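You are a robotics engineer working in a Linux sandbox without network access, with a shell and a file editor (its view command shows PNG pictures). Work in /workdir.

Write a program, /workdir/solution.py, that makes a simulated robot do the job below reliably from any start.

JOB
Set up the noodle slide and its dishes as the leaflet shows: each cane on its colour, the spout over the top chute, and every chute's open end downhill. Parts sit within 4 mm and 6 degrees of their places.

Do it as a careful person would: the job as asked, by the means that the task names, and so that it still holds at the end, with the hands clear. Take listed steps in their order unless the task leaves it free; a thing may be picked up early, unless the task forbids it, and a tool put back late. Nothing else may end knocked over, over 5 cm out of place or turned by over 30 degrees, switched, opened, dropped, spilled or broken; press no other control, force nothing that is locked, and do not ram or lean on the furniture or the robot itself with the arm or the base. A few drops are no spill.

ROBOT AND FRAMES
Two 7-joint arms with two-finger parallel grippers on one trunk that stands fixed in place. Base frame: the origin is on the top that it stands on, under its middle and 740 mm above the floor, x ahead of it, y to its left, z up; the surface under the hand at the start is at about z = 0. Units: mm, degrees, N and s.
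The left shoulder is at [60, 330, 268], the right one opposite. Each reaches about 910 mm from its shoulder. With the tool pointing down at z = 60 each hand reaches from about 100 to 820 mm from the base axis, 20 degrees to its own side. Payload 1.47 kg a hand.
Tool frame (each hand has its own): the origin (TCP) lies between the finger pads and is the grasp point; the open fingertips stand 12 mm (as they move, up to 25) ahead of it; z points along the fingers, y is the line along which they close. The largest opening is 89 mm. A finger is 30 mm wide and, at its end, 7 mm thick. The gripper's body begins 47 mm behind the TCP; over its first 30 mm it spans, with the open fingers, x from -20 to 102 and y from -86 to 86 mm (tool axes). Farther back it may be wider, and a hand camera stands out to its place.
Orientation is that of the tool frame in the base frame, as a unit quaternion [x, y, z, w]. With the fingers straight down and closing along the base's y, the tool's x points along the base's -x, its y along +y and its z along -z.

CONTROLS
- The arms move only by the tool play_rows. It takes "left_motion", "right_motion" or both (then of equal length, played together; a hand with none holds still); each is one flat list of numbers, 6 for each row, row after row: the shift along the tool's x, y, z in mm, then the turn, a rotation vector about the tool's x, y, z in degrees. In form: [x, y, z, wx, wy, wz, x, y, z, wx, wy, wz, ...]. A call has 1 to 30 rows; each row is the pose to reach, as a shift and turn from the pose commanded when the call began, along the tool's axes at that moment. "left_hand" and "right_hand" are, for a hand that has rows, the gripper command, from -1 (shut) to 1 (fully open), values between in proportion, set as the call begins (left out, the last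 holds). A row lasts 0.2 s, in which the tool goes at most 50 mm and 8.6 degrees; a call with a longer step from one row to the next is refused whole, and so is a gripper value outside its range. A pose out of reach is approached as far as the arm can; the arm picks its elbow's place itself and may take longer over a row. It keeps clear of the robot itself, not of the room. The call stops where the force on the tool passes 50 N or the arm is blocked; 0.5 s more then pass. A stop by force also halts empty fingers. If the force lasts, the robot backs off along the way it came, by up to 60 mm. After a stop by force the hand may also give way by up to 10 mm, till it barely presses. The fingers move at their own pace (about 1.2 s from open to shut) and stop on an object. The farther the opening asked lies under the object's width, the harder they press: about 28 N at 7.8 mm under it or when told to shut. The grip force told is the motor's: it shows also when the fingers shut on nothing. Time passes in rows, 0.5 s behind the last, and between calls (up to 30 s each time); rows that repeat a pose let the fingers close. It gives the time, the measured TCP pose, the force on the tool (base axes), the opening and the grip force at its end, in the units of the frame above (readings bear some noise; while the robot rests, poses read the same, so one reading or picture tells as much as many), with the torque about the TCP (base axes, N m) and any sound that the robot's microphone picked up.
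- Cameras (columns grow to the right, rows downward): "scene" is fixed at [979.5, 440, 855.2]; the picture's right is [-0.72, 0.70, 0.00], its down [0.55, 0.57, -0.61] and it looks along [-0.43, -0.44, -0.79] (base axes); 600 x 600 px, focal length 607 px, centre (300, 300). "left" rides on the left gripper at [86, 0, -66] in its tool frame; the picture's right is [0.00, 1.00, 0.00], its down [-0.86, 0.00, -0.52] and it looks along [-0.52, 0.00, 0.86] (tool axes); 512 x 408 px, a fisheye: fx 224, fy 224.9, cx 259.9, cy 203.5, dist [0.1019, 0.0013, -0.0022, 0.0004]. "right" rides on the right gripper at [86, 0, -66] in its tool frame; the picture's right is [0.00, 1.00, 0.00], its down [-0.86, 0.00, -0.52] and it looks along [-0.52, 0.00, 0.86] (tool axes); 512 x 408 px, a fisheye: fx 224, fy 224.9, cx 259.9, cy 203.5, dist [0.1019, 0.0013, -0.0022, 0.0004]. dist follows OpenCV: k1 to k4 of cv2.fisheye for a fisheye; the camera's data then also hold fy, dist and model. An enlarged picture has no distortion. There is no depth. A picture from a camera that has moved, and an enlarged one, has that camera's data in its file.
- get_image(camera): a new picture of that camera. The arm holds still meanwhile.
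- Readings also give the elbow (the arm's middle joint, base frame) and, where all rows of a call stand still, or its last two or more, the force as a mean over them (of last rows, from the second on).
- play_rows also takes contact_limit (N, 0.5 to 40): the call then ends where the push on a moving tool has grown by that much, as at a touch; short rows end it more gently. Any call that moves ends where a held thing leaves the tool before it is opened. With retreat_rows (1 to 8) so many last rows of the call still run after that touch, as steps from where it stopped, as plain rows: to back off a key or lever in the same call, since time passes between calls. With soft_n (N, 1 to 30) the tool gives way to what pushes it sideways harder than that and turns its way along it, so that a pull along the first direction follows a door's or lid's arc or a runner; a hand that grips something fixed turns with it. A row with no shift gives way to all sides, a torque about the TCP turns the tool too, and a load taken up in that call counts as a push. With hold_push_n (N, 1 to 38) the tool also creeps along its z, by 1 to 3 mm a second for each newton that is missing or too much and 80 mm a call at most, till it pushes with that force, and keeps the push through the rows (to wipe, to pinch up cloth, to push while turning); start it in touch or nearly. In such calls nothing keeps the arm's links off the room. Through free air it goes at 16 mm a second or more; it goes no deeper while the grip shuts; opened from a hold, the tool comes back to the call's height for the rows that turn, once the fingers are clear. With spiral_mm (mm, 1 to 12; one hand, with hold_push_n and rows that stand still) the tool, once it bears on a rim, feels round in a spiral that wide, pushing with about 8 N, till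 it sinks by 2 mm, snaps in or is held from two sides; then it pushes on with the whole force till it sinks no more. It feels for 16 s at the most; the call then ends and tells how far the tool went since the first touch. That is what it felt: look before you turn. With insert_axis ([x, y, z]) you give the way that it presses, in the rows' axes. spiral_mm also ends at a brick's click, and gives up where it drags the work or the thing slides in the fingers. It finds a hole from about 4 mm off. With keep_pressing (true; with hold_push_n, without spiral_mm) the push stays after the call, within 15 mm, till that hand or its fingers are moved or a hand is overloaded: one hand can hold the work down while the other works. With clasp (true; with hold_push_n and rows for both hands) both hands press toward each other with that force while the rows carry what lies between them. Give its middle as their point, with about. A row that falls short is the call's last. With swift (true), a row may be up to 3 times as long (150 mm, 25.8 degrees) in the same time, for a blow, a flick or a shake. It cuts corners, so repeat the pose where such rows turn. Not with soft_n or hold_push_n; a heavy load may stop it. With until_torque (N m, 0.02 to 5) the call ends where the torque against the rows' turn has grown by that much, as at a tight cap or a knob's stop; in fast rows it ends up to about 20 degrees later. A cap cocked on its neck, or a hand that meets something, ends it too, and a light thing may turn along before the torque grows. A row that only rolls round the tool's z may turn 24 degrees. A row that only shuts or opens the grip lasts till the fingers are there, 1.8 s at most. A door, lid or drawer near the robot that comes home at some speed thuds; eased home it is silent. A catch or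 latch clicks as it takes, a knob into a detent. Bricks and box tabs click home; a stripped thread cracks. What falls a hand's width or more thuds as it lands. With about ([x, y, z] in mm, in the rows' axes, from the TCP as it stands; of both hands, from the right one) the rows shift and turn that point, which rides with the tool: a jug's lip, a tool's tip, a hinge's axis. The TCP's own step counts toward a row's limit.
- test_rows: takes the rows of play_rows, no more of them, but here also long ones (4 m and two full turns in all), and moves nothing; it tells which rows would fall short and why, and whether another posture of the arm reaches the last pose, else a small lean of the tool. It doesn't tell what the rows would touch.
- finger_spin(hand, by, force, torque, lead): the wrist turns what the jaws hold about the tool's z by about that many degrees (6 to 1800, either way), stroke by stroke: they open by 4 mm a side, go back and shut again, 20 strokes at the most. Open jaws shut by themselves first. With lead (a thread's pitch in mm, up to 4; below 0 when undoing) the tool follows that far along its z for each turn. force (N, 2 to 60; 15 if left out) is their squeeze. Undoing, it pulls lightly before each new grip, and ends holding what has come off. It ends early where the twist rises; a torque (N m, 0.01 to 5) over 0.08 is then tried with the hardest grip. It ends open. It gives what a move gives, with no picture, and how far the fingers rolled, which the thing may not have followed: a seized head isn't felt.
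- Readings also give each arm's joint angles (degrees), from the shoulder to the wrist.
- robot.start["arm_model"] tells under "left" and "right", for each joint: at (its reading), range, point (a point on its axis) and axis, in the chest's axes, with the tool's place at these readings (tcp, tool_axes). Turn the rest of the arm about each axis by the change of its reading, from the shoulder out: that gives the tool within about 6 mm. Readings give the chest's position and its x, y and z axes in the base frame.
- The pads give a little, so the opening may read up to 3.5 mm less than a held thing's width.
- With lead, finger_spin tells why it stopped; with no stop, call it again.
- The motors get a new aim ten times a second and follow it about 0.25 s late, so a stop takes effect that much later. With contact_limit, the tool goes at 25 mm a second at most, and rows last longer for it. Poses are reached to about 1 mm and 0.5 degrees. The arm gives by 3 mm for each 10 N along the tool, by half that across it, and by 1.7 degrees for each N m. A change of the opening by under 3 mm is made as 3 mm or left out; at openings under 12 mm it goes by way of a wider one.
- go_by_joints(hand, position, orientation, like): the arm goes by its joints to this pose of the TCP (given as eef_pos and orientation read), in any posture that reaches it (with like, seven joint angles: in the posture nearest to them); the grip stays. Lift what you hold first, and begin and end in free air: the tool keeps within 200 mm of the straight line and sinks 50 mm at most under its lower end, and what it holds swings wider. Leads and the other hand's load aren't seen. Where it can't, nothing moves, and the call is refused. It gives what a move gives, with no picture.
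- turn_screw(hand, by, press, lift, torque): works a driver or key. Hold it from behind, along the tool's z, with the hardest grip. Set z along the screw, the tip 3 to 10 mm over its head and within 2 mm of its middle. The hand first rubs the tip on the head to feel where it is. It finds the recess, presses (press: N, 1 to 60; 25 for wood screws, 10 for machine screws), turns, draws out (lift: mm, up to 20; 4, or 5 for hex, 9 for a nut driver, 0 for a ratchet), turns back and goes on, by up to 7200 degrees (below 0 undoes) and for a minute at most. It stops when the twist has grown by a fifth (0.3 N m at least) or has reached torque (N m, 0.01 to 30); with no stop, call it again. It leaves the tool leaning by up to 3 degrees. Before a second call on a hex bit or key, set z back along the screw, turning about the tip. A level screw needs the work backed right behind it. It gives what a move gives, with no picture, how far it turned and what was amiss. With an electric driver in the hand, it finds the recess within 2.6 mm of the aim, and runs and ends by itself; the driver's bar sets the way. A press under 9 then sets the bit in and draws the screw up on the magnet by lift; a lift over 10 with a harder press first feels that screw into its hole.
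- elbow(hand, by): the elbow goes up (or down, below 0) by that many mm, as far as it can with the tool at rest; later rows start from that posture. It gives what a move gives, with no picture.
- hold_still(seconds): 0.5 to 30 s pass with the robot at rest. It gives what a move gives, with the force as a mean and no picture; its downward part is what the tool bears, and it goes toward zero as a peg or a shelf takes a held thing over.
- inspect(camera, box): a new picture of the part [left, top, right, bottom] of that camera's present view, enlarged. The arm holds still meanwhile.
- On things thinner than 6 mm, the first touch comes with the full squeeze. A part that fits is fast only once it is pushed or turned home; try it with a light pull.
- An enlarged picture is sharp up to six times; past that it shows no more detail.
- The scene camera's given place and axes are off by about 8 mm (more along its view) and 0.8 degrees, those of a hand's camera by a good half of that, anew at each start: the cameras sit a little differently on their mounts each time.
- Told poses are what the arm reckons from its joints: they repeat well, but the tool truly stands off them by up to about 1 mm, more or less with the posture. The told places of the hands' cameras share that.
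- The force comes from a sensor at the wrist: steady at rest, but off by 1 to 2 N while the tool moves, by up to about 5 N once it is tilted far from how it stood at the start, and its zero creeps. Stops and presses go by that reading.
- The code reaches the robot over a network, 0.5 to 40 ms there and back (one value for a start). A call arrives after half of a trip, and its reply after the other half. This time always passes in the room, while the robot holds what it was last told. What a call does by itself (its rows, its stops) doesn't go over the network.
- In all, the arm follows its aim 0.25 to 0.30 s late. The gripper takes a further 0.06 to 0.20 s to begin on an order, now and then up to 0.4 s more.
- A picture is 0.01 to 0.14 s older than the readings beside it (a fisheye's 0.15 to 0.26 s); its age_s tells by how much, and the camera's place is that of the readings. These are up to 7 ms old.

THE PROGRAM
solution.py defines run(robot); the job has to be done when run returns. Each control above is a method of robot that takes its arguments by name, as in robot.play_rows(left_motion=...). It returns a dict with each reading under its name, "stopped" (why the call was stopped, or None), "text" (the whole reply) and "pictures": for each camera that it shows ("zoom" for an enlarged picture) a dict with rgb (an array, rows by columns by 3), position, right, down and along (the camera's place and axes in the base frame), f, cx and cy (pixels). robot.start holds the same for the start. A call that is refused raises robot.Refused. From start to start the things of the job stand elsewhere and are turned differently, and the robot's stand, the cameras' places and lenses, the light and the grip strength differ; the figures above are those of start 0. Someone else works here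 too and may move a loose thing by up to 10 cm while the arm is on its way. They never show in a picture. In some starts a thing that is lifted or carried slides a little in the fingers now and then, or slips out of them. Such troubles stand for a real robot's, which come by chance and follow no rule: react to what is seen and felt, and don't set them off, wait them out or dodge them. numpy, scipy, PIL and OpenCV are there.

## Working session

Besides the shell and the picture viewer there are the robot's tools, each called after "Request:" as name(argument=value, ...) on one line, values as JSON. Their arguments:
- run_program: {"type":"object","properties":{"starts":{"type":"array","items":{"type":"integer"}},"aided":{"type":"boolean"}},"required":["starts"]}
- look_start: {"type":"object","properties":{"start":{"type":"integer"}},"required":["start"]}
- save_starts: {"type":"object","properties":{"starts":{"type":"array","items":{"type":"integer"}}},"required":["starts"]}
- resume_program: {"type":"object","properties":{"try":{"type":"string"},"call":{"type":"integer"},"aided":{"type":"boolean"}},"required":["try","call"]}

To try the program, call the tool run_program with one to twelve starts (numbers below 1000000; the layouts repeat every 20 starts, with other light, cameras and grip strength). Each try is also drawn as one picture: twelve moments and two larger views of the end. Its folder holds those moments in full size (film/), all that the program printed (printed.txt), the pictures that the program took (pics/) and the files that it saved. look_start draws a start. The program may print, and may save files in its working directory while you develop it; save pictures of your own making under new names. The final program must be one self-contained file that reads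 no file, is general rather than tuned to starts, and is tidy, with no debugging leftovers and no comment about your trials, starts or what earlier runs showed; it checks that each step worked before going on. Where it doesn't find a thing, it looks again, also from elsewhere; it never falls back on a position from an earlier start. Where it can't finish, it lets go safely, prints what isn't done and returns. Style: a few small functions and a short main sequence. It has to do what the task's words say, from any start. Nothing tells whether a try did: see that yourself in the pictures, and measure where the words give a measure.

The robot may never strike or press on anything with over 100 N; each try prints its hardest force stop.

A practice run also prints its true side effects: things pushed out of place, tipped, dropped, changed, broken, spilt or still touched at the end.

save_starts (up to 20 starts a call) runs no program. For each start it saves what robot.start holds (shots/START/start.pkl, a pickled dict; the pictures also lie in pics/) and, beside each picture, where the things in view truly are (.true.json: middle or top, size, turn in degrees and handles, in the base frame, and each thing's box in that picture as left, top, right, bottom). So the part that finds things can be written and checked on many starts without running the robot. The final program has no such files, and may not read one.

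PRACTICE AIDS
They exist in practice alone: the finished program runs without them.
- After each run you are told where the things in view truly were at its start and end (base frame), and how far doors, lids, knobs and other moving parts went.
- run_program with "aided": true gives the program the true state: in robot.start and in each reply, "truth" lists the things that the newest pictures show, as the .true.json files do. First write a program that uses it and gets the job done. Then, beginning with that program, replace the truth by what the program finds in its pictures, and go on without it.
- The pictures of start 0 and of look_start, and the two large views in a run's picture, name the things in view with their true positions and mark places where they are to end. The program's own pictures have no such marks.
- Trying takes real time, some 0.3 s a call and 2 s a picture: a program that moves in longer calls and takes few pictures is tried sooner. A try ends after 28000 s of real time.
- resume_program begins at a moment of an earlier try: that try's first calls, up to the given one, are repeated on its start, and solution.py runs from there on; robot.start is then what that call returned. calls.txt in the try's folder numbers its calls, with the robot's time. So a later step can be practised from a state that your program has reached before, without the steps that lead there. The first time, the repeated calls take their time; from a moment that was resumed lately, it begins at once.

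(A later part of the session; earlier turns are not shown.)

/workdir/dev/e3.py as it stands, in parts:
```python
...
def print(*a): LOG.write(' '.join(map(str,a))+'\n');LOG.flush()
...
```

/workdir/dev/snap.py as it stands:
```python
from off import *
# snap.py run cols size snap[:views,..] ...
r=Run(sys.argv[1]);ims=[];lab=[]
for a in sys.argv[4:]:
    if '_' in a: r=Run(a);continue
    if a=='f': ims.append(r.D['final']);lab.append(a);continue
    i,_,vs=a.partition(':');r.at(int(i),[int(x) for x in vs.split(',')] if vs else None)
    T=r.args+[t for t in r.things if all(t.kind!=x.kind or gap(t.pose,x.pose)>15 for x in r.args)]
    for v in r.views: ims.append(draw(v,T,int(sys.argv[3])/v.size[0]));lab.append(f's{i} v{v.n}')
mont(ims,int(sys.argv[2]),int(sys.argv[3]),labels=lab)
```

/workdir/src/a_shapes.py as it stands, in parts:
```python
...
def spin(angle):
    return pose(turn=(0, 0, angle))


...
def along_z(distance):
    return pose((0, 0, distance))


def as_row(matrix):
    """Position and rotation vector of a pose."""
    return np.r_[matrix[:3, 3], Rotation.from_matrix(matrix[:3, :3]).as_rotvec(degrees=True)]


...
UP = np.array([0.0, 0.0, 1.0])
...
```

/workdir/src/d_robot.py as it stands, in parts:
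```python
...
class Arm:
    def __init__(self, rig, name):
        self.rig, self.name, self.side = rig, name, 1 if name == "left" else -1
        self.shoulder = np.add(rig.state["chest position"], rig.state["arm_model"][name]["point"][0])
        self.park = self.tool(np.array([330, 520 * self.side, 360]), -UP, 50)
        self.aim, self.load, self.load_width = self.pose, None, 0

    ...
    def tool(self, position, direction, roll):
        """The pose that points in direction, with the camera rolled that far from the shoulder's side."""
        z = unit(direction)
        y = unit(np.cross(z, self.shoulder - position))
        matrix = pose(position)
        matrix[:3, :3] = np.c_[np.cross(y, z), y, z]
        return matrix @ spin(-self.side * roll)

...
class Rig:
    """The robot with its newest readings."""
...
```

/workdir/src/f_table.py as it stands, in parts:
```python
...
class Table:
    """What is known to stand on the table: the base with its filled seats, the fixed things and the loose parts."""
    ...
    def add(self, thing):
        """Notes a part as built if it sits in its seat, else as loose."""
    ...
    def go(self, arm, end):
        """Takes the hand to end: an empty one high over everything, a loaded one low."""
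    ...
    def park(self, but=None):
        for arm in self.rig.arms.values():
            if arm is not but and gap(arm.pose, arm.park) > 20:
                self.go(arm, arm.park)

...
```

```bash
cd /workdir && cat > tmp/reach.py <<'E'

def run(robot):
    T=Table(Rig(robot));_G['table']=T;T.park();a=T.rig.arms['right']
    print(robot.start['arm_model']['right']['range'])
    T.go(a,a.tool(np.array([450,-400,330]),-UP,180));why=set()
    for z in (45,120):
      for ang in (-50,-15,15,50):
        o=[]
        for d in (320,300,280,260,240,210,180):
            t=a.tool(a.shoulder*(1,1,0)+d*spin(ang)[:3,0]+z*UP,-UP,180);via=along_z(330-z)@t
            r=robot.test_rows(right_motion=np.ravel([as_row(inv(a.pose)@p) for p in(via,t)]).tolist())
            tx=r['text'];import re
            k=re.sub(r'[-0-9.]+','#',tx)
            if k not in why:why.add(k);print(z,ang,d,tx[:420])
            o.append(''.join(re.findall(r'(\d+) mm',tx)[-1:]) or 'ok')
        print(z,ang,*o)
E
./build tmp/reach.py; ./py dev/snap.py 014_start12 4 400 294 316
```

```text
1676 solution.py
```

Request:
run_program(starts=[10], aided=true)

```text
start 10: the program ran to its end; ended at 14 s after 64 calls; force stops 0; side effects: none; picture: runs/015_start10/film.png
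truly, at the start (base frame, mm): noodle slide base middle [555.0, -34.0, 18.0], turned -177.0 degrees; basin middle [587.0, -251.0, 23.0], turned 92.0 degrees; draining basket middle [619.0, -397.0, 28.0], turned 148.0 degrees; dipping cup middle [482.0, -235.0, 29.0], turned 92.0 degrees; dipping cup middle [485.0, -315.0, 29.0], turned 92.0 degrees; ginger pot middle [469.0, -410.0, 22.0], turned 41.0 degrees; pot lid middle [321.0, -384.0, 15.0], turned -41.0 degrees; yellow banded cane middle [361.0, 229.0, 31.0], turned 22.0 degrees; yellow banded cane middle [502.0, 168.0, 31.0], turned 70.0 degrees; bamboo chute middle [625.0, 275.0, 36.0], turned 90.0 degrees; blue banded cane middle [259.0, 333.0, 48.0], turned 112.0 degrees; blue banded cane middle [439.0, 322.0, 54.0], turned -75.0 degrees; bamboo chute middle [557.0, 275.0, 36.0], turned 90.0 degrees; red banded cane middle [380.0, 335.0, 76.0], turned 90.0 degrees; red banded cane middle [425.0, 375.0, 76.0], turned 90.0 degrees; bamboo chute middle [497.0, 317.0, 35.0], turned 92.0 degrees
truly, at the end (base frame, mm): noodle slide base middle [555.0, -34.0, 18.0], turned -177.0 degrees; basin middle [587.0, -251.0, 23.0], turned 92.0 degrees; draining basket middle [619.0, -397.0, 28.0], turned 148.0 degrees; dipping cup middle [482.0, -235.0, 29.0], turned 92.0 degrees; dipping cup middle [485.0, -315.0, 29.0], turned 92.0 degrees; ginger pot middle [469.0, -410.0, 22.0], turned 41.0 degrees; pot lid middle [321.0, -384.0, 15.0], turned -41.0 degrees; yellow banded cane middle [361.0, 229.0, 31.0], turned 22.0 degrees; yellow banded cane middle [502.0, 168.0, 31.0], turned 70.0 degrees; bamboo chute middle [625.0, 275.0, 36.0], turned 90.0 degrees; blue banded cane middle [259.0, 333.0, 48.0],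 turned 112.0 degrees; blue banded cane middle [439.0, 322.0, 54.0], turned -75.0 degrees; bamboo chute middle [557.0, 275.0, 36.0], turned 90.0 degrees; red banded cane middle [380.0, 335.0, 76.0], turned 90.0 degrees; red banded cane middle [425.0, 375.0, 76.0], turned 90.0 degrees; bamboo chute middle [497.0, 317.0, 35.0], turned 92.0 degrees
[[-175.0, 175.0], [-116.0, 118.0], [-175.0, 175.0], [-3.0, 181.0], [-175.0, 175.0], [-95.0, 178.0], [-175.0, 175.0]]
45 -50 320 every row is in reach
45 -50 ok ok ok ok ok ok ok
45 -15 ok ok ok ok ok ok ok
45 15 ok ok ok ok ok ok ok
45 50 ok ok ok ok ok ok ok
120 -50 ok ok ok ok ok ok ok
120 -15 ok ok ok ok ok ok ok
120 15 ok ok ok ok ok ok ok
120 50 ok ok ok ok ok ok ok
```

View /workdir/tmp/a.png

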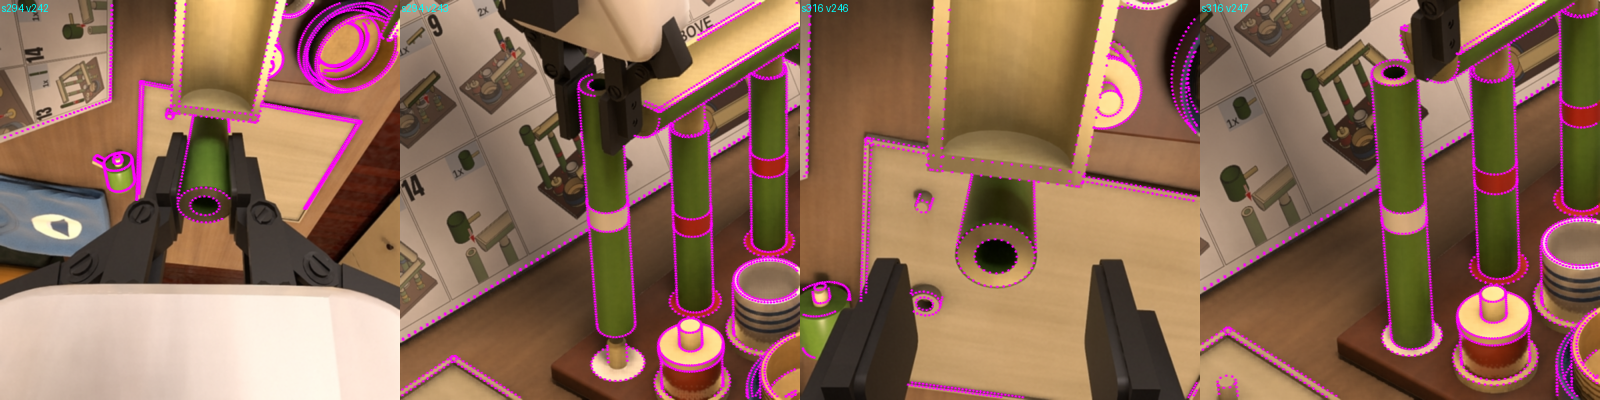

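```bash
cd /workdir && ls && wc -l src/*.py && cat src/a_shapes.py src/b_parts.py
```

```text
__pycache__
build
dev
lg
log.txt
lq
pics
py
runs
shots
solution.py
src
start0
tmp
  277 src/a_shapes.py
  168 src/b_parts.py
  298 src/c_vision.py
  167 src/d_robot.py
  177 src/e_plan.py
  270 src/f_table.py
  218 src/g_steps.py
 1575 total
"""Sets up the noodle slide and its dishes, in the order of the leaflet.

Every thing has a small solid model. The models are matched to the pictures to
find the things and to calibrate the cameras, and they keep the hands clear.
Poses are 4 x 4 matrices in the base frame; units are mm, degrees and N.
"""
import heapq
import itertools
from collections import Counter, defaultdict, namedtuple
from contextlib import suppress
from functools import cached_property, lru_cache

import cv2
import numpy as np
from numpy.linalg import inv, norm
from scipy.optimize import least_squares
from scipy.spatial import KDTree
from scipy.spatial.transform import Rotation


# ---------------------------------------------------------------- geometry

def unit(v):
    return np.asarray(v, float) / (norm(v, axis=-1, keepdims=True) + 1e-12)


def pose(shift=(0, 0, 0), turn=(0, 0, 0)):
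    """The pose with this position and rotation vector."""
    matrix = np.eye(4)
    matrix[:3, :3] = cv2.Rodrigues(np.radians(np.asarray(turn, float)))[0]
    matrix[:3, 3] = shift
    return matrix


def spin(angle):
    return pose(turn=(0, 0, angle))


def pitch(angle):
    return pose(turn=(0, angle, 0))


def along_z(distance):
    return pose((0, 0, distance))


def as_row(matrix):
    """Position and rotation vector of a pose."""
    return np.r_[matrix[:3, 3], Rotation.from_matrix(matrix[:3, :3]).as_rotvec(degrees=True)]


def apply(matrix, points):
    return np.asarray(points) @ matrix[:3, :3].T + matrix[:3, 3]


def angle_between(a, b):
    return np.degrees(np.arccos(np.clip(unit(a) @ unit(b), -1, 1)))


def gap(a, b):
    """How far apart two poses are."""
    return norm(a[:3, 3] - b[:3, 3])


def is_near(a, b, distance, angle):
    return gap(a, b) < distance and norm(as_row(inv(a) @ b)[3:]) < angle


def nearest_turn(goal, at):
    """The goal, turned about its own axis to come as near to the pose at as it can."""
    change = inv(goal) @ at
    return goal @ spin(np.degrees(np.arctan2(change[1, 0] - change[0, 1], change[0, 0] + change[1, 1])))


def ball(centre, radius):
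    return centre + radius * unit(grid(*[range(-2, 3)] * 3))


def spaced(low, high, step):
    """The middles of equal pieces, at most step long, of an interval."""
    count = max(1, int(np.ceil((high - low) / step)))
    return low + (np.arange(count) + 0.5) * (high - low) / count


def grid(*axes):
    return np.stack(np.meshgrid(*axes, indexing="ij"), -1).reshape(-1, len(axes))


def radials(radius, step):
    """Level unit vectors to points about step apart round a circle."""
    angles = spaced(0, 2 * np.pi, min(step / radius, 0.8))
    return np.c_[np.cos(angles), np.sin(angles), 0 * angles]


# ---------------------------------------------------------------- solid models

UP = np.array([0.0, 0.0, 1.0])


class Solid:
    """A box, or what a box holds of a tube about its z axis.

    colours: of the outside, and of the ends and the bore.
    lines: the outlines that show in a picture: (t)op, (b)ottom, (s)ides.
    """

    def __init__(self, colours, low, high, lines="", outer=0, bore=0, at=np.eye(4)):
        self.skin, self.cut = colours.split()[0], colours.split()[-1]
        self.low, self.high = np.array(low, float), np.array(high, float)
        self.lines, self.outer, self.bore = lines, outer, bore
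        self.at, self.into = at, inv(at)

    def moved(self, change):
        return Solid(f"{self.skin} {self.cut}", self.low, self.high, self.lines, self.outer, self.bore, change @ self.at)

    def _place(self, points, extra):
        """Rows of each point that lies in the box, in the shape's frame, and its extra."""
        keep = ((points > self.low - 1e-6) & (points < self.high + 1e-6)).all(1)
        extra = np.broadcast_to(extra, (len(points), np.shape(extra)[-1]))
        return np.c_[apply(self.at, points), extra][keep]

    def edges(self, step):
        """Rows of point and direction along the ends' outlines."""
        turned = self.at[:3, :3].T
        for end, z in (("b", self.low[2]), ("t", self.high[2])):
            if end not in self.lines:
                continue
            for radius in filter(None, (self.outer, self.bore)):
                out = radials(radius, step)
                yield self._place(radius * out + z * UP, np.cross(UP, out) @ turned)
            for x, y, _ in () if self.outer else (self.low, self.high):
                yield self._place(grid(spaced(self.low[0], self.high[0], step), y, z), turned[0])
                yield self._place(grid(x, spaced(self.low[1], self.high[1], step), z), turned[1])

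    def flanks(self, eye, step):
        """Rows of point and direction along a tube's sides, as seen from eye."""
        x, y, _ = apply(self.into, eye)
        if "s" in self.lines and np.hypot(x, y) > self.outer:
            heights = spaced(self.low[2], self.high[2], step)
            for side in (-1, 1):
                a = np.arctan2(y, x) + side * np.arccos(self.outer / np.hypot(x, y))
                line = grid(self.outer * np.cos(a), self.outer * np.sin(a), heights)
                yield self._place(line, self.at[:3, 2])

    def surface(self, step):
        """Rows of point and colour number all over the solid."""
        skin, cut = [list(COLOURS).index(self.skin)], [list(COLOURS).index(self.cut)]
        spans = [np.linspace(a, b, int((b - a) / step) + 2) for a, b in zip(self.low, self.high)]
        if not self.outer:
            points = grid(*spans)
            yield self._place(points[((points == self.low) | (points == self.high)).any(1)], cut)
            return
        rings = [(self.outer, z, skin) for z in spaced(self.low[2], self.high[2], step)]
        rings += [(self.bore, z, cut) for z in spans[2] if self.bore]
        rings += [(r, z, cut) for r in spaced(self.bore, self.outer, step) for z in spans[2][[0, -1]]]
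        for radius, z, colour in rings:
            yield self._place(radius * radials(radius, step) + z * UP, colour)

    def distance(self, points):
        """How far points lie outside the solid; below 0 inside it."""
        local = apply(self.into, points).T
        beyond = np.maximum(self.low[:, None] - local, local - self.high[:, None])
        if self.outer:
            radius = np.hypot(local[0], local[1])
            wall = np.maximum(radius - self.outer, self.bore - radius if self.bore else -np.inf)
            beyond = np.array([np.maximum(wall, beyond[:2].max(0)), beyond[2]])
        return norm(np.maximum(beyond, 0), axis=0) + np.minimum(beyond.max(0), 0)

    def hides(self, points, eye, graze=0.3):
        """Which of the sight lines from points to eye pass through the solid."""
        start = apply(self.into, points).T
        way = apply(self.into, eye)[:, None] - start + 1e-9
        a, b = (self.low[:, None] + graze - start) / way, (self.high[:, None] - graze - start) / way
        enter, leave = np.minimum(a, b).max(0).clip(0), np.maximum(a, b).min(0).clip(None, 1)
        if not self.outer:
            return enter < leave
        speed = way[0] ** 2 + way[1] ** 2
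        middle = -(start[0] * way[0] + start[1] * way[1]) / speed
        miss = start[0] ** 2 + start[1] ** 2 - middle ** 2 * speed
        outer, inner = (np.sqrt(np.maximum(r ** 2 - miss, 0) / speed)
                        for r in (self.outer - graze, self.bore + graze))
        enter, leave = np.maximum(enter, middle - outer), np.minimum(leave, middle + outer)
        return (enter < leave) & ((enter < middle - inner) | (leave > middle + inner))


def tube(colours, radius, bottom, top, lines="", bore=0, at=np.eye(4)):
    return Solid(colours, (-radius, -radius, bottom), (radius, radius, top), lines, radius, bore, at)


def shuffled(rows):
    """The rows in an order in which any first few are a fair sample."""
    return np.random.default_rng(0).permutation(np.vstack(list(rows)))


class Shape:
    """Solids that make up a thing; step is the spacing of the points taken on them."""

    def __init__(self, solids, step=2.5):
        self.solids, self.step = solids, step
        corners = np.vstack([apply(s.at, grid(*zip(s.low, s.high))) for s in solids])
        self.middle, self.half_size = (corners.max(0) + corners.min(0)) / 2, np.ptp(corners, axis=0) / 2
        self.radius = norm(corners - self.middle, axis=1).max()

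    @cached_property
    def surface(self):
        return shuffled(rows for s in self.solids for rows in s.surface(1.5 * self.step))

    @cached_property
    def edges(self):
        return [rows for s in self.solids for rows in s.edges(self.step)]

    def moved(self, change):
        return Shape([solid.moved(change) for solid in self.solids], self.step)

    def turns(self, distance):
        """The turns about its own axes that move its farthest points by distance."""
        return np.degrees(distance / np.sqrt(self.half_size @ self.half_size - self.half_size ** 2))

    def outline(self, eye):
        return shuffled(self.edges + [rows for s in self.solids for rows in s.flanks(eye, self.step)])

    def facing(self, eye, count):
        """Of count surface rows, the third that faces eye most squarely."""
        rows = self.surface[:count]
        rise = self.distance(rows[:, :3] + unit(eye - rows[:, :3]))
        return rows[np.argsort(-rise)[:count // 3]]

    def distance(self, points):
        return np.min([s.distance(points) for s in self.solids], 0)


class Thing:
    def __init__(self, kind, at=np.eye(4), shape=None):
        self.kind, self.pose, self.shape = kind, at, shape or SHAPES[kind]

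    @property
    def middle(self):
        return apply(self.pose, self.shape.middle)

    @property
    def points(self):
        return apply(self.pose, self.shape.surface[:, :3])

    @property
    def bottom(self):
        return self.points[:, 2].min()

    @property
    def lean(self):
        return angle_between(self.pose[:3, 2], UP)

    def copy(self, at=None):
        return Thing(self.kind, self.pose if at is None else at, self.shape)

    def resting(self, attitude, place):
        """A copy in this attitude with its middle over place, and its lowest point at place's height."""
        turned = self.copy(attitude)
        return self.copy(pose(place - np.r_[turned.middle[:2], turned.bottom]) @ attitude)

    def around(self, margin):
        return np.vstack([ball(point, margin) for point in self.points[:40]])

    def clashes(self, others):
        points = apply(self.pose, self.shape.surface[:100, :3]) + 4.5 * UP
        return any((other.shape.distance(apply(inv(other.pose), points)) < 0.5).mean() > 0.12 for other in others
                   if norm(other.middle - self.middle) < other.shape.radius + self.shape.radius)

    def hides(self, points, eye):
        hidden = np.zeros(len(points), bool)
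        towards = self.middle - eye
        near = towards @ towards - (unit(points - eye) @ towards) ** 2 < self.shape.radius ** 2
        if near.any():
            into = inv(self.pose)
            points, eye = apply(into, points[near]), apply(into, eye)
            hidden[near] = np.any([s.hides(points, eye) for s in self.shape.solids], 0)
        return hidden


# ---------------------------------------------------------------- the kit

# Against the base's cream rings: the middle and the spread of warmth and hue, and how warmth grows with hue.
COLOURS = {
    "green": (0.28, -0.58, 0.25, 0.23, -0.55),
    "blue": (-0.58, 0.13, 0.3, 0.12, 0),
    "red": (0.66, 0.62, 0.37, 0.23, 0),
    "yellow": (1.02, -0.57, 0.27, 0.27, -1.5),
    "white": (-0.08, 0.12, 0.22, 0.07, 0),
    "cream": (0.09, 0.0, 0.22, 0.07, 0),
    "wicker": (0.36, -0.02, 0.28, 0.08, 0),
    "brown": (0.15, 0.26, 0.22, 0.07, 0),
    "any": (0, 0, 9, 9, 0),
}
CANE_LENGTH = {"yellow": 50, "blue": 95, "red": 140, "white": 180}
BOARD_TOP, TRAY_TOP, PIN_LENGTH = 16, 6, 12
# Places on the base. Each pair of pegs is listed in the way the water runs.
PEGS = {"white": [(-107, 80)], "red": [(-29, 80), (51, 80)],
        "blue": [(103, 55), (103, -25)], "yellow": [(79, -77), (-1, -77)]}
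RINGS = {"basin": [(-76, -61)], "cup": [(-27, 20), (43, 0)], "pot": [(-97, 27)]}
RING_BORE = {"basin": 36.5, "cup": 23.5, "pot": 19.5}
# Where the trays have sockets for the parts with pins.
SOCKETS = {"chute": [pose((x, 0, 7)) @ spin(90) for x in (-16, 52, 120)], "spout": [pose((-106, -10, 7))]}
TRAYS = {"spout": "dish tray", "chute": "cane tray"}
TROUGH = pose((0, 0, 47.7), (0, 4, 0))


def base_shape():
    solids = [Solid("brown", (-135, -115, 0), (135, 115, BOARD_TOP))]
    for colour, places in PEGS.items():
        for x, y in places:
            at = pose((x, y, BOARD_TOP))
            solids += [tube(colour, 16.9, -1, 0.1, "t", at=at), tube("cream", 6, 0, 17, "s", at=at),
                       tube("cream", 4.2, 17, 20, at=at)]
    for kind, bore in RING_BORE.items():
        solids += [tube("cream", bore + 4.1, 0, 6, "t", bore, pose((x, y, BOARD_TOP))) for x, y in RINGS[kind]]
    return Shape(solids, 3.5)


def tray_shape(pegs, sockets):
    solids = [Solid("any", (-160, -125, 0), (160, 125, TRAY_TOP))]
    solids += [Solid("any", (*corner, 0), (160, 125, 10), "t", at=spin(angle))
               for corner in ((156, -125), (-160, 121)) for angle in (0, 180)]
    solids += [tube("any", 5, TRAY_TOP, 22, "ts", at=pose((x, y, 0))) for x, y in pegs]
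    solids += [tube("any", 13, -1, PIN_LENGTH, "ts", 7, at) for at in sockets]
    return Shape(solids, 3.5)


def cane_shape(colour):
    length = CANE_LENGTH[colour]
    low, high = length / 2 - 7, length / 2 + 7
    return Shape([tube("green cream", 11.9, 0, 1, "b", 6.3), tube("green", 12, 1, low, "s", 6.3),
                  tube(colour, 12.2, low, high, "tbs"), tube("green", 12, high, length - 1, "s", 6.3),
                  tube("cream", 11.6, length - 1, length, "t", 6.3)], 2)


def bowl(colour, *radii):
    """A flaring dish, from its radius up to each of four heights."""
    (foot, low), *steps = radii
    walls = [tube(colour, radius, bottom, top, "tbs" * (top == steps[-1][1]), radius - 2.8)
             for (_, bottom), (radius, top) in zip(radii, steps)]
    return Shape([tube(colour, foot, 0, low, "b", foot - 3), tube(colour, foot - 3, 0, 3),
                  tube(colour, foot - 2.9, 3, low, "tb", foot - 3), *walls])


def beaker(colour, radius, height):
    """A glazed dish with a bare foot and bevelled edges."""
    bore = radius - 3
    return Shape([tube(colour, bore, 0, 3), tube(f"cream {colour}", radius, 0.7, 7, "bs", bore),
                  tube(colour, radius, 7, height - 1, "s", bore),
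                  tube(colour, radius - 0.6, height - 1, height, "t", bore)], 2)


def pin(at=np.eye(4)):
    return [tube("cream", 4.2, 0, 2.5, "b", at=at), tube("cream", 6, 2.5, PIN_LENGTH, "ts", at=at)]


def chute_shape():
    """A half pipe that falls towards its open end, at +x, on two legs with pins."""
    lengthwise = TROUGH @ pitch(90)
    solids = [Solid("green cream", (0, -20.3, -90), (20.3, 20.3, 90), "ts", 20.3, 16.7, lengthwise),
              Solid("cream", (0, -20, -90), (20, 20, -86), "b", 20, 0, lengthwise),
              Solid("cream", (-90, -20.3, 0), (90, -16.7, 4), "t", at=TROUGH),
              Solid("cream", (-90, 16.7, 0), (90, 20.3, 4), "t", at=TROUGH),
              Solid("cream", (-90, -20, 0), (-86, 20, 4), "t", at=TROUGH)]
    for x, top in ((-40, 32), (40, 26.5)):
        solids += [tube("cream", 10, PIN_LENGTH, top, "bs", at=pose((x, 0, 0))), *pin(pose((x, 0, 0)))]
    return Shape(solids)


def either_way_up(middle):
    return [np.eye(4), along_z(2 * middle) @ pitch(180)]


def both_ends(width, low, high):
    return [(width, along_z(high), high - low), (width, along_z(low) @ pitch(180), high - low)]


SHAPES = {
    "base": base_shape(),
    "leaflet": Shape([Solid("any", (-300, -210, -2), (0, 210, 0), "t", at=pitch(60)),
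                      Solid("any", (-187, -210, 0), (0, 210, 1), "t")], 5),
    "dish tray": tray_shape([(-115, 85)], SOCKETS["spout"]),
    "cane tray": tray_shape([*grid(-125, (-100, -20, 60)), *grid(-80, (-60, 20, 100))],
                            [at @ pose((x, 0, 0)) for at in SOCKETS["chute"] for x in (-40, 40)]),
    "basin": bowl("blue", (36, 6), (42, 11), (45, 14.5), (47.8, 34)),
    "basket": bowl("wicker", (28, 6), (34, 12), (37, 17), (39.8, 44)),
    "cup": beaker("white", 23, 46),
    "pot": beaker("red", 19, 32),
    "lid": Shape([tube("cream", 15, 0, 7, "bs"), tube("cream", 20, 7, 12, "tbs"),
                  tube("cream", 7, 12, 27, "tbs")], 1.5),
    "chute": chute_shape(),
    "spout": Shape([*pin(), tube("green", 21, 12, 16, "bs"), tube("green", 21, 16, 58, "ts", 18),
                    tube("cream", 4.2, 20, 52, "ts", at=pose((0, 0, 33), (0, 96, 0)))], 2),
    **{colour + " cane": cane_shape(colour) for colour in CANE_LENGTH},
}
# The parts whose turn about their own axis matters.
KEYED = ("chute", "spout")
# The changes of pose after which a part looks much the same.
LOOK_ALIKES = {"chute": [TROUGH @ spin(angle) @ inv(TROUGH) for angle in (0, 180)],
               "spout": [end @ spin(angle) for end in either_way_up(35) for angle in range(0, 360, 10)],
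               "cup": either_way_up(23), "pot": either_way_up(16)}
# Strips by which jaws can take a part: its width there, a pose at the strip's end, and how far it runs down from it.
HOLDS = {"basin": [(6, pose((0, 45.3, 34)), 19)], "basket": both_ends(80, 17, 44), "cup": both_ends(46, 0, 46),
         "pot": both_ends(38, 0, 32), "lid": [(14, along_z(27), 15), *both_ends(40, 7, 12)],
         "spout": both_ends(42, 12, 58),
         "chute": [(40, along_z(52), 16),
                   *((9, pose((0, 0, 47.7), (-35, 0, 0)) @ pose((0, 15.3, 9)) @ spin(a), 17) for a in (0, 180)),
                   *((20, pose((-40, 0, 7)) @ pitch(180) @ spin(a), 20) for a in (-90, 90))],
         **{colour + " cane": [(24, along_z(length), length)] for colour, length in CANE_LENGTH.items()}}
CAMERA_SHAPE = Shape([Solid("any", (0, -8, -132), (80, 8, -88)), Solid("any", (73, -16, -106), (112, 16, -60))], 5)


def finger_reach(opening):
    """How far the fingertips stand ahead of the tool's origin."""
    return 25 - 13 * ((opening - 10) / 78.5) ** 2


@lru_cache(None)
def hand_shape(opening):
    """The gripper and wrist in the tool's frame."""
    pad, tip = opening / 2, finger_reach(opening)
    solids = [Solid("any", (-22, -53, -80), (24, 53, -46)), Solid("any", (-37, -55, -170), (37, 55, -80)),
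              Solid("any", (-55, -16, -130), (0, 16, -80)), tube("any", 46, -295, -170)]
    for at in (spin(0), spin(180)):
        solids += [Solid("any", (-15.5, pad, tip - 46), (15.5, pad + 7, tip), at=at),
                   Solid("any", (-10, pad + 7, tip - 46), (10, pad + 15, tip - 9), at=at),
                   Solid("any", (-14, pad - 2, -80), (14, pad + 30, tip - 43), at=at),
                   Solid("any", (-14, pad, -90), (14, 53 + 0.85 * pad, tip - 55), at=at)]
    return Shape(solids, 5)


def leaflet_steps():
    """Each step's part, its pose on the base, and how deep it sinks into its seat."""
    for kind, ring, height, depth in (("basin", "basin", 0, 6), ("basket", "basin", 3, 25), ("cup", "cup", 0, 6),
                                      ("pot", "pot", 0, 6), ("lid", "pot", 25, 7)):
        yield from (Step(kind, pose((x, y, BOARD_TOP + height)), depth) for x, y in RINGS[ring])
    for colour, length in CANE_LENGTH.items():
        pegs = np.array(PEGS[colour])
        yield from (Step(colour + " cane", pose((x, y, BOARD_TOP)), 20) for x, y in pegs)
        x, y = pegs[-1] - pegs[0]
        seat = pose((*pegs.mean(0), BOARD_TOP + length - PIN_LENGTH)) @ spin(np.degrees(np.arctan2(y, x)))
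        yield Step("spout" if colour == "white" else "chute", seat, PIN_LENGTH)


Step = namedtuple("Step", "kind seat depth")
STEPS = list(leaflet_steps())
```

```bash
cd /workdir && cat src/c_vision.py
```

```text
# ---------------------------------------------------------------- pictures

DIRECTIONS = 12


class Offset:
    """A small correction to a camera's told pose."""

    def __init__(self):
        self.pose = np.eye(4)


def told_pose(picture):
    matrix = pose(picture["position"])
    matrix[:3, :3] = np.c_[picture["right"], picture["down"], picture["along"]]
    return matrix


class Camera:
    """A camera's lens, its seat on what carries it, and its tint for cream."""

    def __init__(self, picture, carrier):
        self.picture, self.seat = picture, inv(carrier) @ told_pose(picture)
        self.mount, self.cream = Offset(), np.float32([0.35, -0.1])

    def box(self, carrier, points):
        """The part of the camera's whole picture that holds these points."""
        seen = unit(apply(inv(carrier @ self.seat @ self.mount.pose), points))
        angle = np.arccos(seen[:, 2:]).clip(0, 1.2)
        fisheye = self.picture.get("dist")
        out = angle + fisheye[0] * angle ** 3 if fisheye is not None else np.tan(angle)
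        pixels = unit(seen[:, :2]) * out * self.picture["f"] + (self.picture["cx"], self.picture["cy"])
        corners = np.clip([pixels.min(0), pixels.max(0)], 0, self.picture["rgb"].shape[1::-1])
        return [int(value) for value in corners.flat]


class View:
    """An enlarged picture, with the robot's own parts as they stood when it was taken."""

    def __init__(self, picture, camera, robot_parts):
        self.told, self.camera, self.robot_parts = told_pose(picture), camera, robot_parts
        self.mount, self.offset = camera.mount, Offset()
        self.focal = picture["f"]
        self.lens = np.array([[self.focal, 0, picture["cx"] - 0.5], [0, self.focal, picture["cy"] - 0.5], [0, 0, 1]])
        self.image = cv2.GaussianBlur(picture["rgb"].astype(np.float32), (0, 0), 0.8)
        self.size = np.array(self.image.shape[1::-1])
        self._edge_maps = {}

    @property
    def pose(self):
        return self.told @ self.mount.pose @ self.offset.pose

    @property
    def eye(self):
        return self.pose[:3, 3]

    def scale(self, points):
        """Pixels to the mm at these points."""
        return self.focal / apply(inv(self.pose), points)[..., 2].clip(20)

    def project(self, points):
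        seen = apply(inv(self.pose), points) @ self.lens.T
        return seen[..., :2] / seen[..., 2:].clip(1)

    def across(self, points, directions):
        """Unit normals, in the picture, of lines through points."""
        return unit((self.project(points + 0.1 * directions) - self.project(points))[:, ::-1] * (-1, 1))

    def frames(self, points):
        pixels = self.project(points)
        return ((pixels > 3) & (pixels < self.size - 4)).all(-1)

    def hidden(self, points, things):
        return np.any([thing.hides(points, self.eye) for thing in things], 0)

    def sample(self, pixels):
        return cv2.remap(self.image, pixels.astype(np.float32), None, cv2.INTER_CUBIC,
                         borderMode=cv2.BORDER_REPLICATE)

    @cached_property
    def colour_maps(self):
        """For each colour and pixel, from 0 to 255, how well they agree."""
        warmth, hue = np.moveaxis(tints(self.image) - self.camera.cream, -1, 0)
        misfits = [((warmth - w - slope * (hue - h)) / w_spread) ** 2 + ((hue - h) / h_spread) ** 2
                   for w, h, w_spread, h_spread, slope in COLOURS.values()]
        return np.uint8(255 / (1 + (np.array(misfits) / 2.5) ** 2))

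    def edge_maps(self, slack):
        """For each direction and pixel, from 0 to 255, how clear an edge lies within slack pixels."""
        if not self._edge_maps:
            level = np.log(self.image + 20)
            dx, dy = (cv2.Sobel(level, -1, *order, scale=1 / 8) for order in ((1, 0), (0, 1)))
            angles = np.arange(DIRECTIONS, dtype=np.float32) * np.pi / DIRECTIONS
            slopes = np.array([norm(dx * np.cos(a) + dy * np.sin(a), axis=-1) for a in angles])
            clear = (slopes - 1.5 * np.roll(slopes, DIRECTIONS // 2, 0)).clip(0) ** 2
            self._edge_maps[0] = np.uint8(255 * clear / (clear + 0.035 ** 2))
        if slack not in self._edge_maps:
            disc = cv2.getStructuringElement(cv2.MORPH_ELLIPSE, (2 * slack + 1,) * 2)
            self._edge_maps[slack] = np.array([cv2.dilate(m, disc) for m in self._edge_maps[0]])
        return self._edge_maps[slack]


def tints(image):
    """Warmth, which changes much with the light, and hue from green to purple, which changes little."""
    return np.log(np.float32(image) + 6) @ np.float32([(0.62, 0.78), (0.16, -1.4), (-0.78, 0.62)])


def seen_rows(thing, view, rows, others):
    """Those of a thing's model rows that the view shows, and their share of the ones facing it."""
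    rows = rows[~thing.hides(apply(thing.pose, rows[:, :3]), view.eye)]
    if others is None:
        return rows, 1.0
    points = apply(thing.pose, rows[:, :3])
    shown = view.frames(points)
    shown[shown] = ~view.hidden(points[shown], [t for t in others if t is not thing] + view.robot_parts)
    return rows[shown], shown.sum() / max(len(shown), 1)


class Pattern:
    """The edges and colours that a thing would show in one view, to be tried at nearby poses."""

    def __init__(self, thing, view, others, count):
        eye = apply(inv(thing.pose), view.eye)
        self.view, self.scale = view, view.scale(thing.middle)
        self.lines, self.share = seen_rows(thing, view, thing.shape.outline(eye)[:count], others)
        self.patches, _ = seen_rows(thing, view, thing.shape.facing(eye, count), others)
        normals = view.across(apply(thing.pose, self.lines[:, :3]), self.lines[:, 3:] @ thing.pose[:3, :3].T)
        self.directions = np.rint(np.arctan2(normals[:, 1], normals[:, 0]) * DIRECTIONS / np.pi) % DIRECTIONS

    def _look_up(self, maps, layers, points, poses):
        """For each pose, the maps' mean over the points that are in the picture, and their share."""
        cameras = np.float32(self.view.lens @ inv(self.view.pose)[:3] @ poses).reshape(-1, 4)
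        seen = (cameras @ np.float32(np.c_[points, np.ones(len(points))].T)).reshape(len(poses), 3, -1)
        x, y = np.int32(seen[:, :2] / seen[:, 2:].clip(1) + 0.5).transpose(1, 0, 2)
        width, height = self.view.image.shape[1::-1]
        inside = (x > 0) & (x < width) & (y > 0) & (y < height)
        values = maps.take((np.int32(layers) * height + y) * width + x, mode="clip") * inside
        count = inside.sum(1)
        return values.sum(1) / (255 * count.clip(1)), count / max(len(points), 1)

    def edges(self, poses, slack):
        maps = self.view.edge_maps(min(int(slack * self.scale + 0.5), 20))
        return self._look_up(maps, self.directions, self.lines[:, :3], poses)

    def scores(self, poses, slack):
        """How well the view bears out each pose (0 to 1) with edges up to slack mm off, and how much it shows."""
        edges, framed = self.edges(poses, slack)
        colours, _ = self._look_up(self.view.colour_maps, self.patches[:, 3], self.patches[:, :3], poses)
        return edges * (0.25 + 0.75 * colours), self.share * framed


def scores(patterns, poses, slack):
    """The views' mean score for each pose, less for a pose that they hardly show."""
    merits, shares = np.array([pattern.scores(poses, slack) for pattern in patterns]).swapaxes(0, 1)
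    shown = shares.sum(0)
    return (merits * shares).sum(0) / np.maximum(shown, min(2, shown.max()) + 1e-6)


def match(thing, views, others):
    """How well the views bear out a thing's pose, and how many whole views of it they amount to."""
    patterns = [Pattern(thing, view, others, 400) for view in views]
    return scores(patterns, thing.pose[None], 0.8)[0], sum(pattern.share for pattern in patterns)


def edge_errors(thing, view, others, reach):
    """Outline points, how far (mm) the picture's nearest edge lies from each, and in which direction."""
    rows = thing.shape.outline(apply(inv(thing.pose), view.eye))
    rows, _ = seen_rows(thing, view, rows[view.frames(apply(thing.pose, rows[:, :3]))][:700], others)
    if len(rows) < 8:
        return None
    points = apply(thing.pose, rows[:, :3])
    pixels, normals = view.project(points), view.across(points, rows[:, 3:] @ thing.pose[:3, :3].T)
    rates = np.stack([((view.project(points + 0.1 * axis) - pixels) * normals).sum(1) for axis in np.eye(3)], 1) * 10
    scale = norm(rates, axis=1)
    span = np.ceil(reach * np.median(scale)) + 2
    steps = np.arange(-span, span + 0.1, 0.5)
    probes = pixels[:, None] + steps[:, None] * normals[:, None]
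    profile = sum(view.sample(probes + k * normals[:, None, ::-1] * (-1, 1)) for k in (-1.2, 0, 1.2)) / 3
    slope = norm(profile[:, 2:] - profile[:, :-2], axis=2) / (profile.mean((1, 2))[:, None] + 20)
    before, here, after, steps = slope[:, :-2], slope[:, 1:-1], slope[:, 2:], steps[2:-2]
    merit = ((here > before) & (here >= after) & (here > 0.02)) * here / (here + 0.06)
    best = np.arange(len(points)), (merit * np.exp(-1.5 * (steps / span) ** 2)).argmax(1)
    bend = np.maximum(2 * here[best] - before[best] - after[best], 1e-6)
    found = steps[best[1]] + (0.25 * (after[best] - before[best]) / bend).clip(-0.5, 0.5)
    return points, rates / scale[:, None], found / scale, merit[best] / (0.15 ** 2 + (0.3 / scale) ** 2)


def fit(things, views, free, others, reaches=(2, 1.5, 1, 0.8)):
    """Moves things and camera offsets till the outlines lie on the pictures' edges.

    free gives, for each that may move, how far it may be off along and about its own axes.
    """
    slots = {item: slice(6 * i, 6 * i + 6) for i, item in enumerate(free)}
    stiffness = np.concatenate(list(free.values())).clip(1e-3) ** -2.0
    moved = np.zeros(len(stiffness))
    for reach in reaches:
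        normal, pull = np.diag(stiffness), -stiffness * moved
        for thing, view in itertools.product(things, views):
            measured = edge_errors(thing, view, others, reach)
            if measured is None:
                continue
            points, ways, errors, weights = measured
            weights = weights * min(1, 40 / len(points)) / (1 + (2.5 * errors / reach) ** 2)
            slopes = np.zeros((len(points), len(moved)))
            for item, frame, sign in ((thing, thing.pose, 1), (view.mount, view.pose, -1), (view.offset, view.pose, -1)):
                if item in slots:
                    levers = np.radians(np.cross(points - frame[:3, 3], ways))
                    slopes[:, slots[item]] = sign * np.c_[ways @ frame[:3, :3], levers @ frame[:3, :3]]
            normal += slopes.T @ (weights[:, None] * slopes)
            pull += slopes.T @ (weights * errors)
        step = np.linalg.solve(normal, pull)
        moved += step
        for item, slot in slots.items():
            item.pose = item.pose @ pose(step[slot][:3], step[slot][3:])


def home_in(thing, views, others, spread, slacks=(3, 2, 1)):
    """Moves a thing to the best of many poses tried within spread (along and about its own axes)."""
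    random, centre = np.random.default_rng(0), along_z(thing.shape.middle[2])
    spread = np.array(spread, float)
    for slack in slacks:
        patterns = [Pattern(thing, view, others, 200) for view in views]
        for _ in range(2):
            trials = random.normal(size=(250, 6)) * spread * random.random((250, 1))
            moves = np.tile(np.eye(4), (250, 1, 1))
            moves[:, :3, :3] = Rotation.from_rotvec(trials[:, 3:], degrees=True).as_matrix()
            moves[:, :3, 3] = trials[:, :3]
            poses = thing.pose @ centre @ moves @ inv(centre)
            merit = scores(patterns, poses, slack) + scores(patterns, poses, slack / 3)
            thing.pose = poses[merit.argmax()]
            spread *= 0.75
    return merit.max() / 2


def guesses(model, attitudes, views, spots, known=()):
    """The likeliest poses, with their scores, of a thing like model that rests on one of these spots."""
    tiles = np.unique((spots[:, :2] - spots[:, :2].min(0)) // 150, axis=0, return_inverse=True)[1].ravel()
    for tile in range(tiles.max() + 1):
        centre = spots[tiles == tile].mean(0)
        shifts = spots[tiles == tile] - centre
        probes = spots[tiles == tile] + min(model.shape.middle[2], 25) * UP
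        shown = {view: view.frames(probes) & ~view.hidden(probes, [*known, *view.robot_parts]) for view in views}
        near = [view for view in views if shown[view].any()]
        promise = 0
        for tried, attitude in enumerate(shuffled([attitudes])):
            if not near or (tried > 7 and promise < 0.3):
                break
            thing = model.resting(attitude, centre)
            poses = np.tile(thing.pose, (len(shifts), 1, 1))
            poses[:, :3, 3] += shifts
            patterns = [Pattern(thing, view, None, 90) for view in near]
            for pattern in patterns:
                pattern.share = 0.2 + 0.8 * shown[pattern.view]
            merit = scores(patterns, poses, 3.5)
            promise = max(promise, merit.max())
            for _ in range(3):
                best = merit.argmax()
                yield merit[best], model.copy(poses[best].copy())
                merit[norm(shifts - shifts[best], axis=1) < 18] = 0


def distinct(ranked, count, known=()):
    """The best few of (score, thing) pairs, without near repeats and those that clash with known things."""
    kept = []
    for _, thing in sorted(ranked, key=lambda pair: -pair[0]):
        new = all(norm(thing.middle - k.middle) > 14 or norm(thing.pose[:3, :3] - k.pose[:3, :3]) > 0.6 for k in kept)
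        if new and not thing.clashes(known):
            kept.append(thing)
        if len(kept) == count:
            break
    return kept


def evidence(thing, views, others):
    """How much more of the pictures' edges a pose explains than it misses."""
    patterns = [Pattern(thing, view, others, 400) for view in views]
    return sum(len(p.lines) * (p.edges(thing.pose[None], slack)[0][0] - 0.4) for p in patterns for slack in (1, 2))


def pin_down(thing, views, others, slack=4, alikes=True):
    """Makes a pose that is up to slack mm off exact, and tells how well the views bear it out.

    The thing keeps its lean unless another one is clearly better. With alikes, the poses that look alike are tried.
    """
    views = [view for view in views if view.frames(thing.middle)] or views
    others = [other for other in others if other is not thing]
    steady, leaning = thing.copy(), thing.copy()
    for trial, lean in ((steady, (0.3, 0.3)), (leaning, np.minimum(thing.shape.turns(slack)[:2], 10))):
        home_in(trial, views, others, (slack, slack, slack, *lean, 3))
        fit([trial], views, {trial: (3, 3, 3, *lean, 3)}, others)
        if alikes and thing.kind in LOOK_ALIKES:
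            trial.pose = max((thing.copy(trial.pose @ change) for change in LOOK_ALIKES[thing.kind]),
                             key=lambda alike: (alike.bottom > -4, evidence(alike, views, others))).pose
            fit([trial], views, {trial: (3, 3, 3, *lean, 8)}, others, (3, 2, 1.5, 1, 0.8))
    clearly = evidence(leaning, views, others) > 1.15 * evidence(steady, views, others)
    thing.pose = (leaning if clearly or 2 < steady.lean < 178 else steady).pose
    return match(thing, views, others)[0]
```

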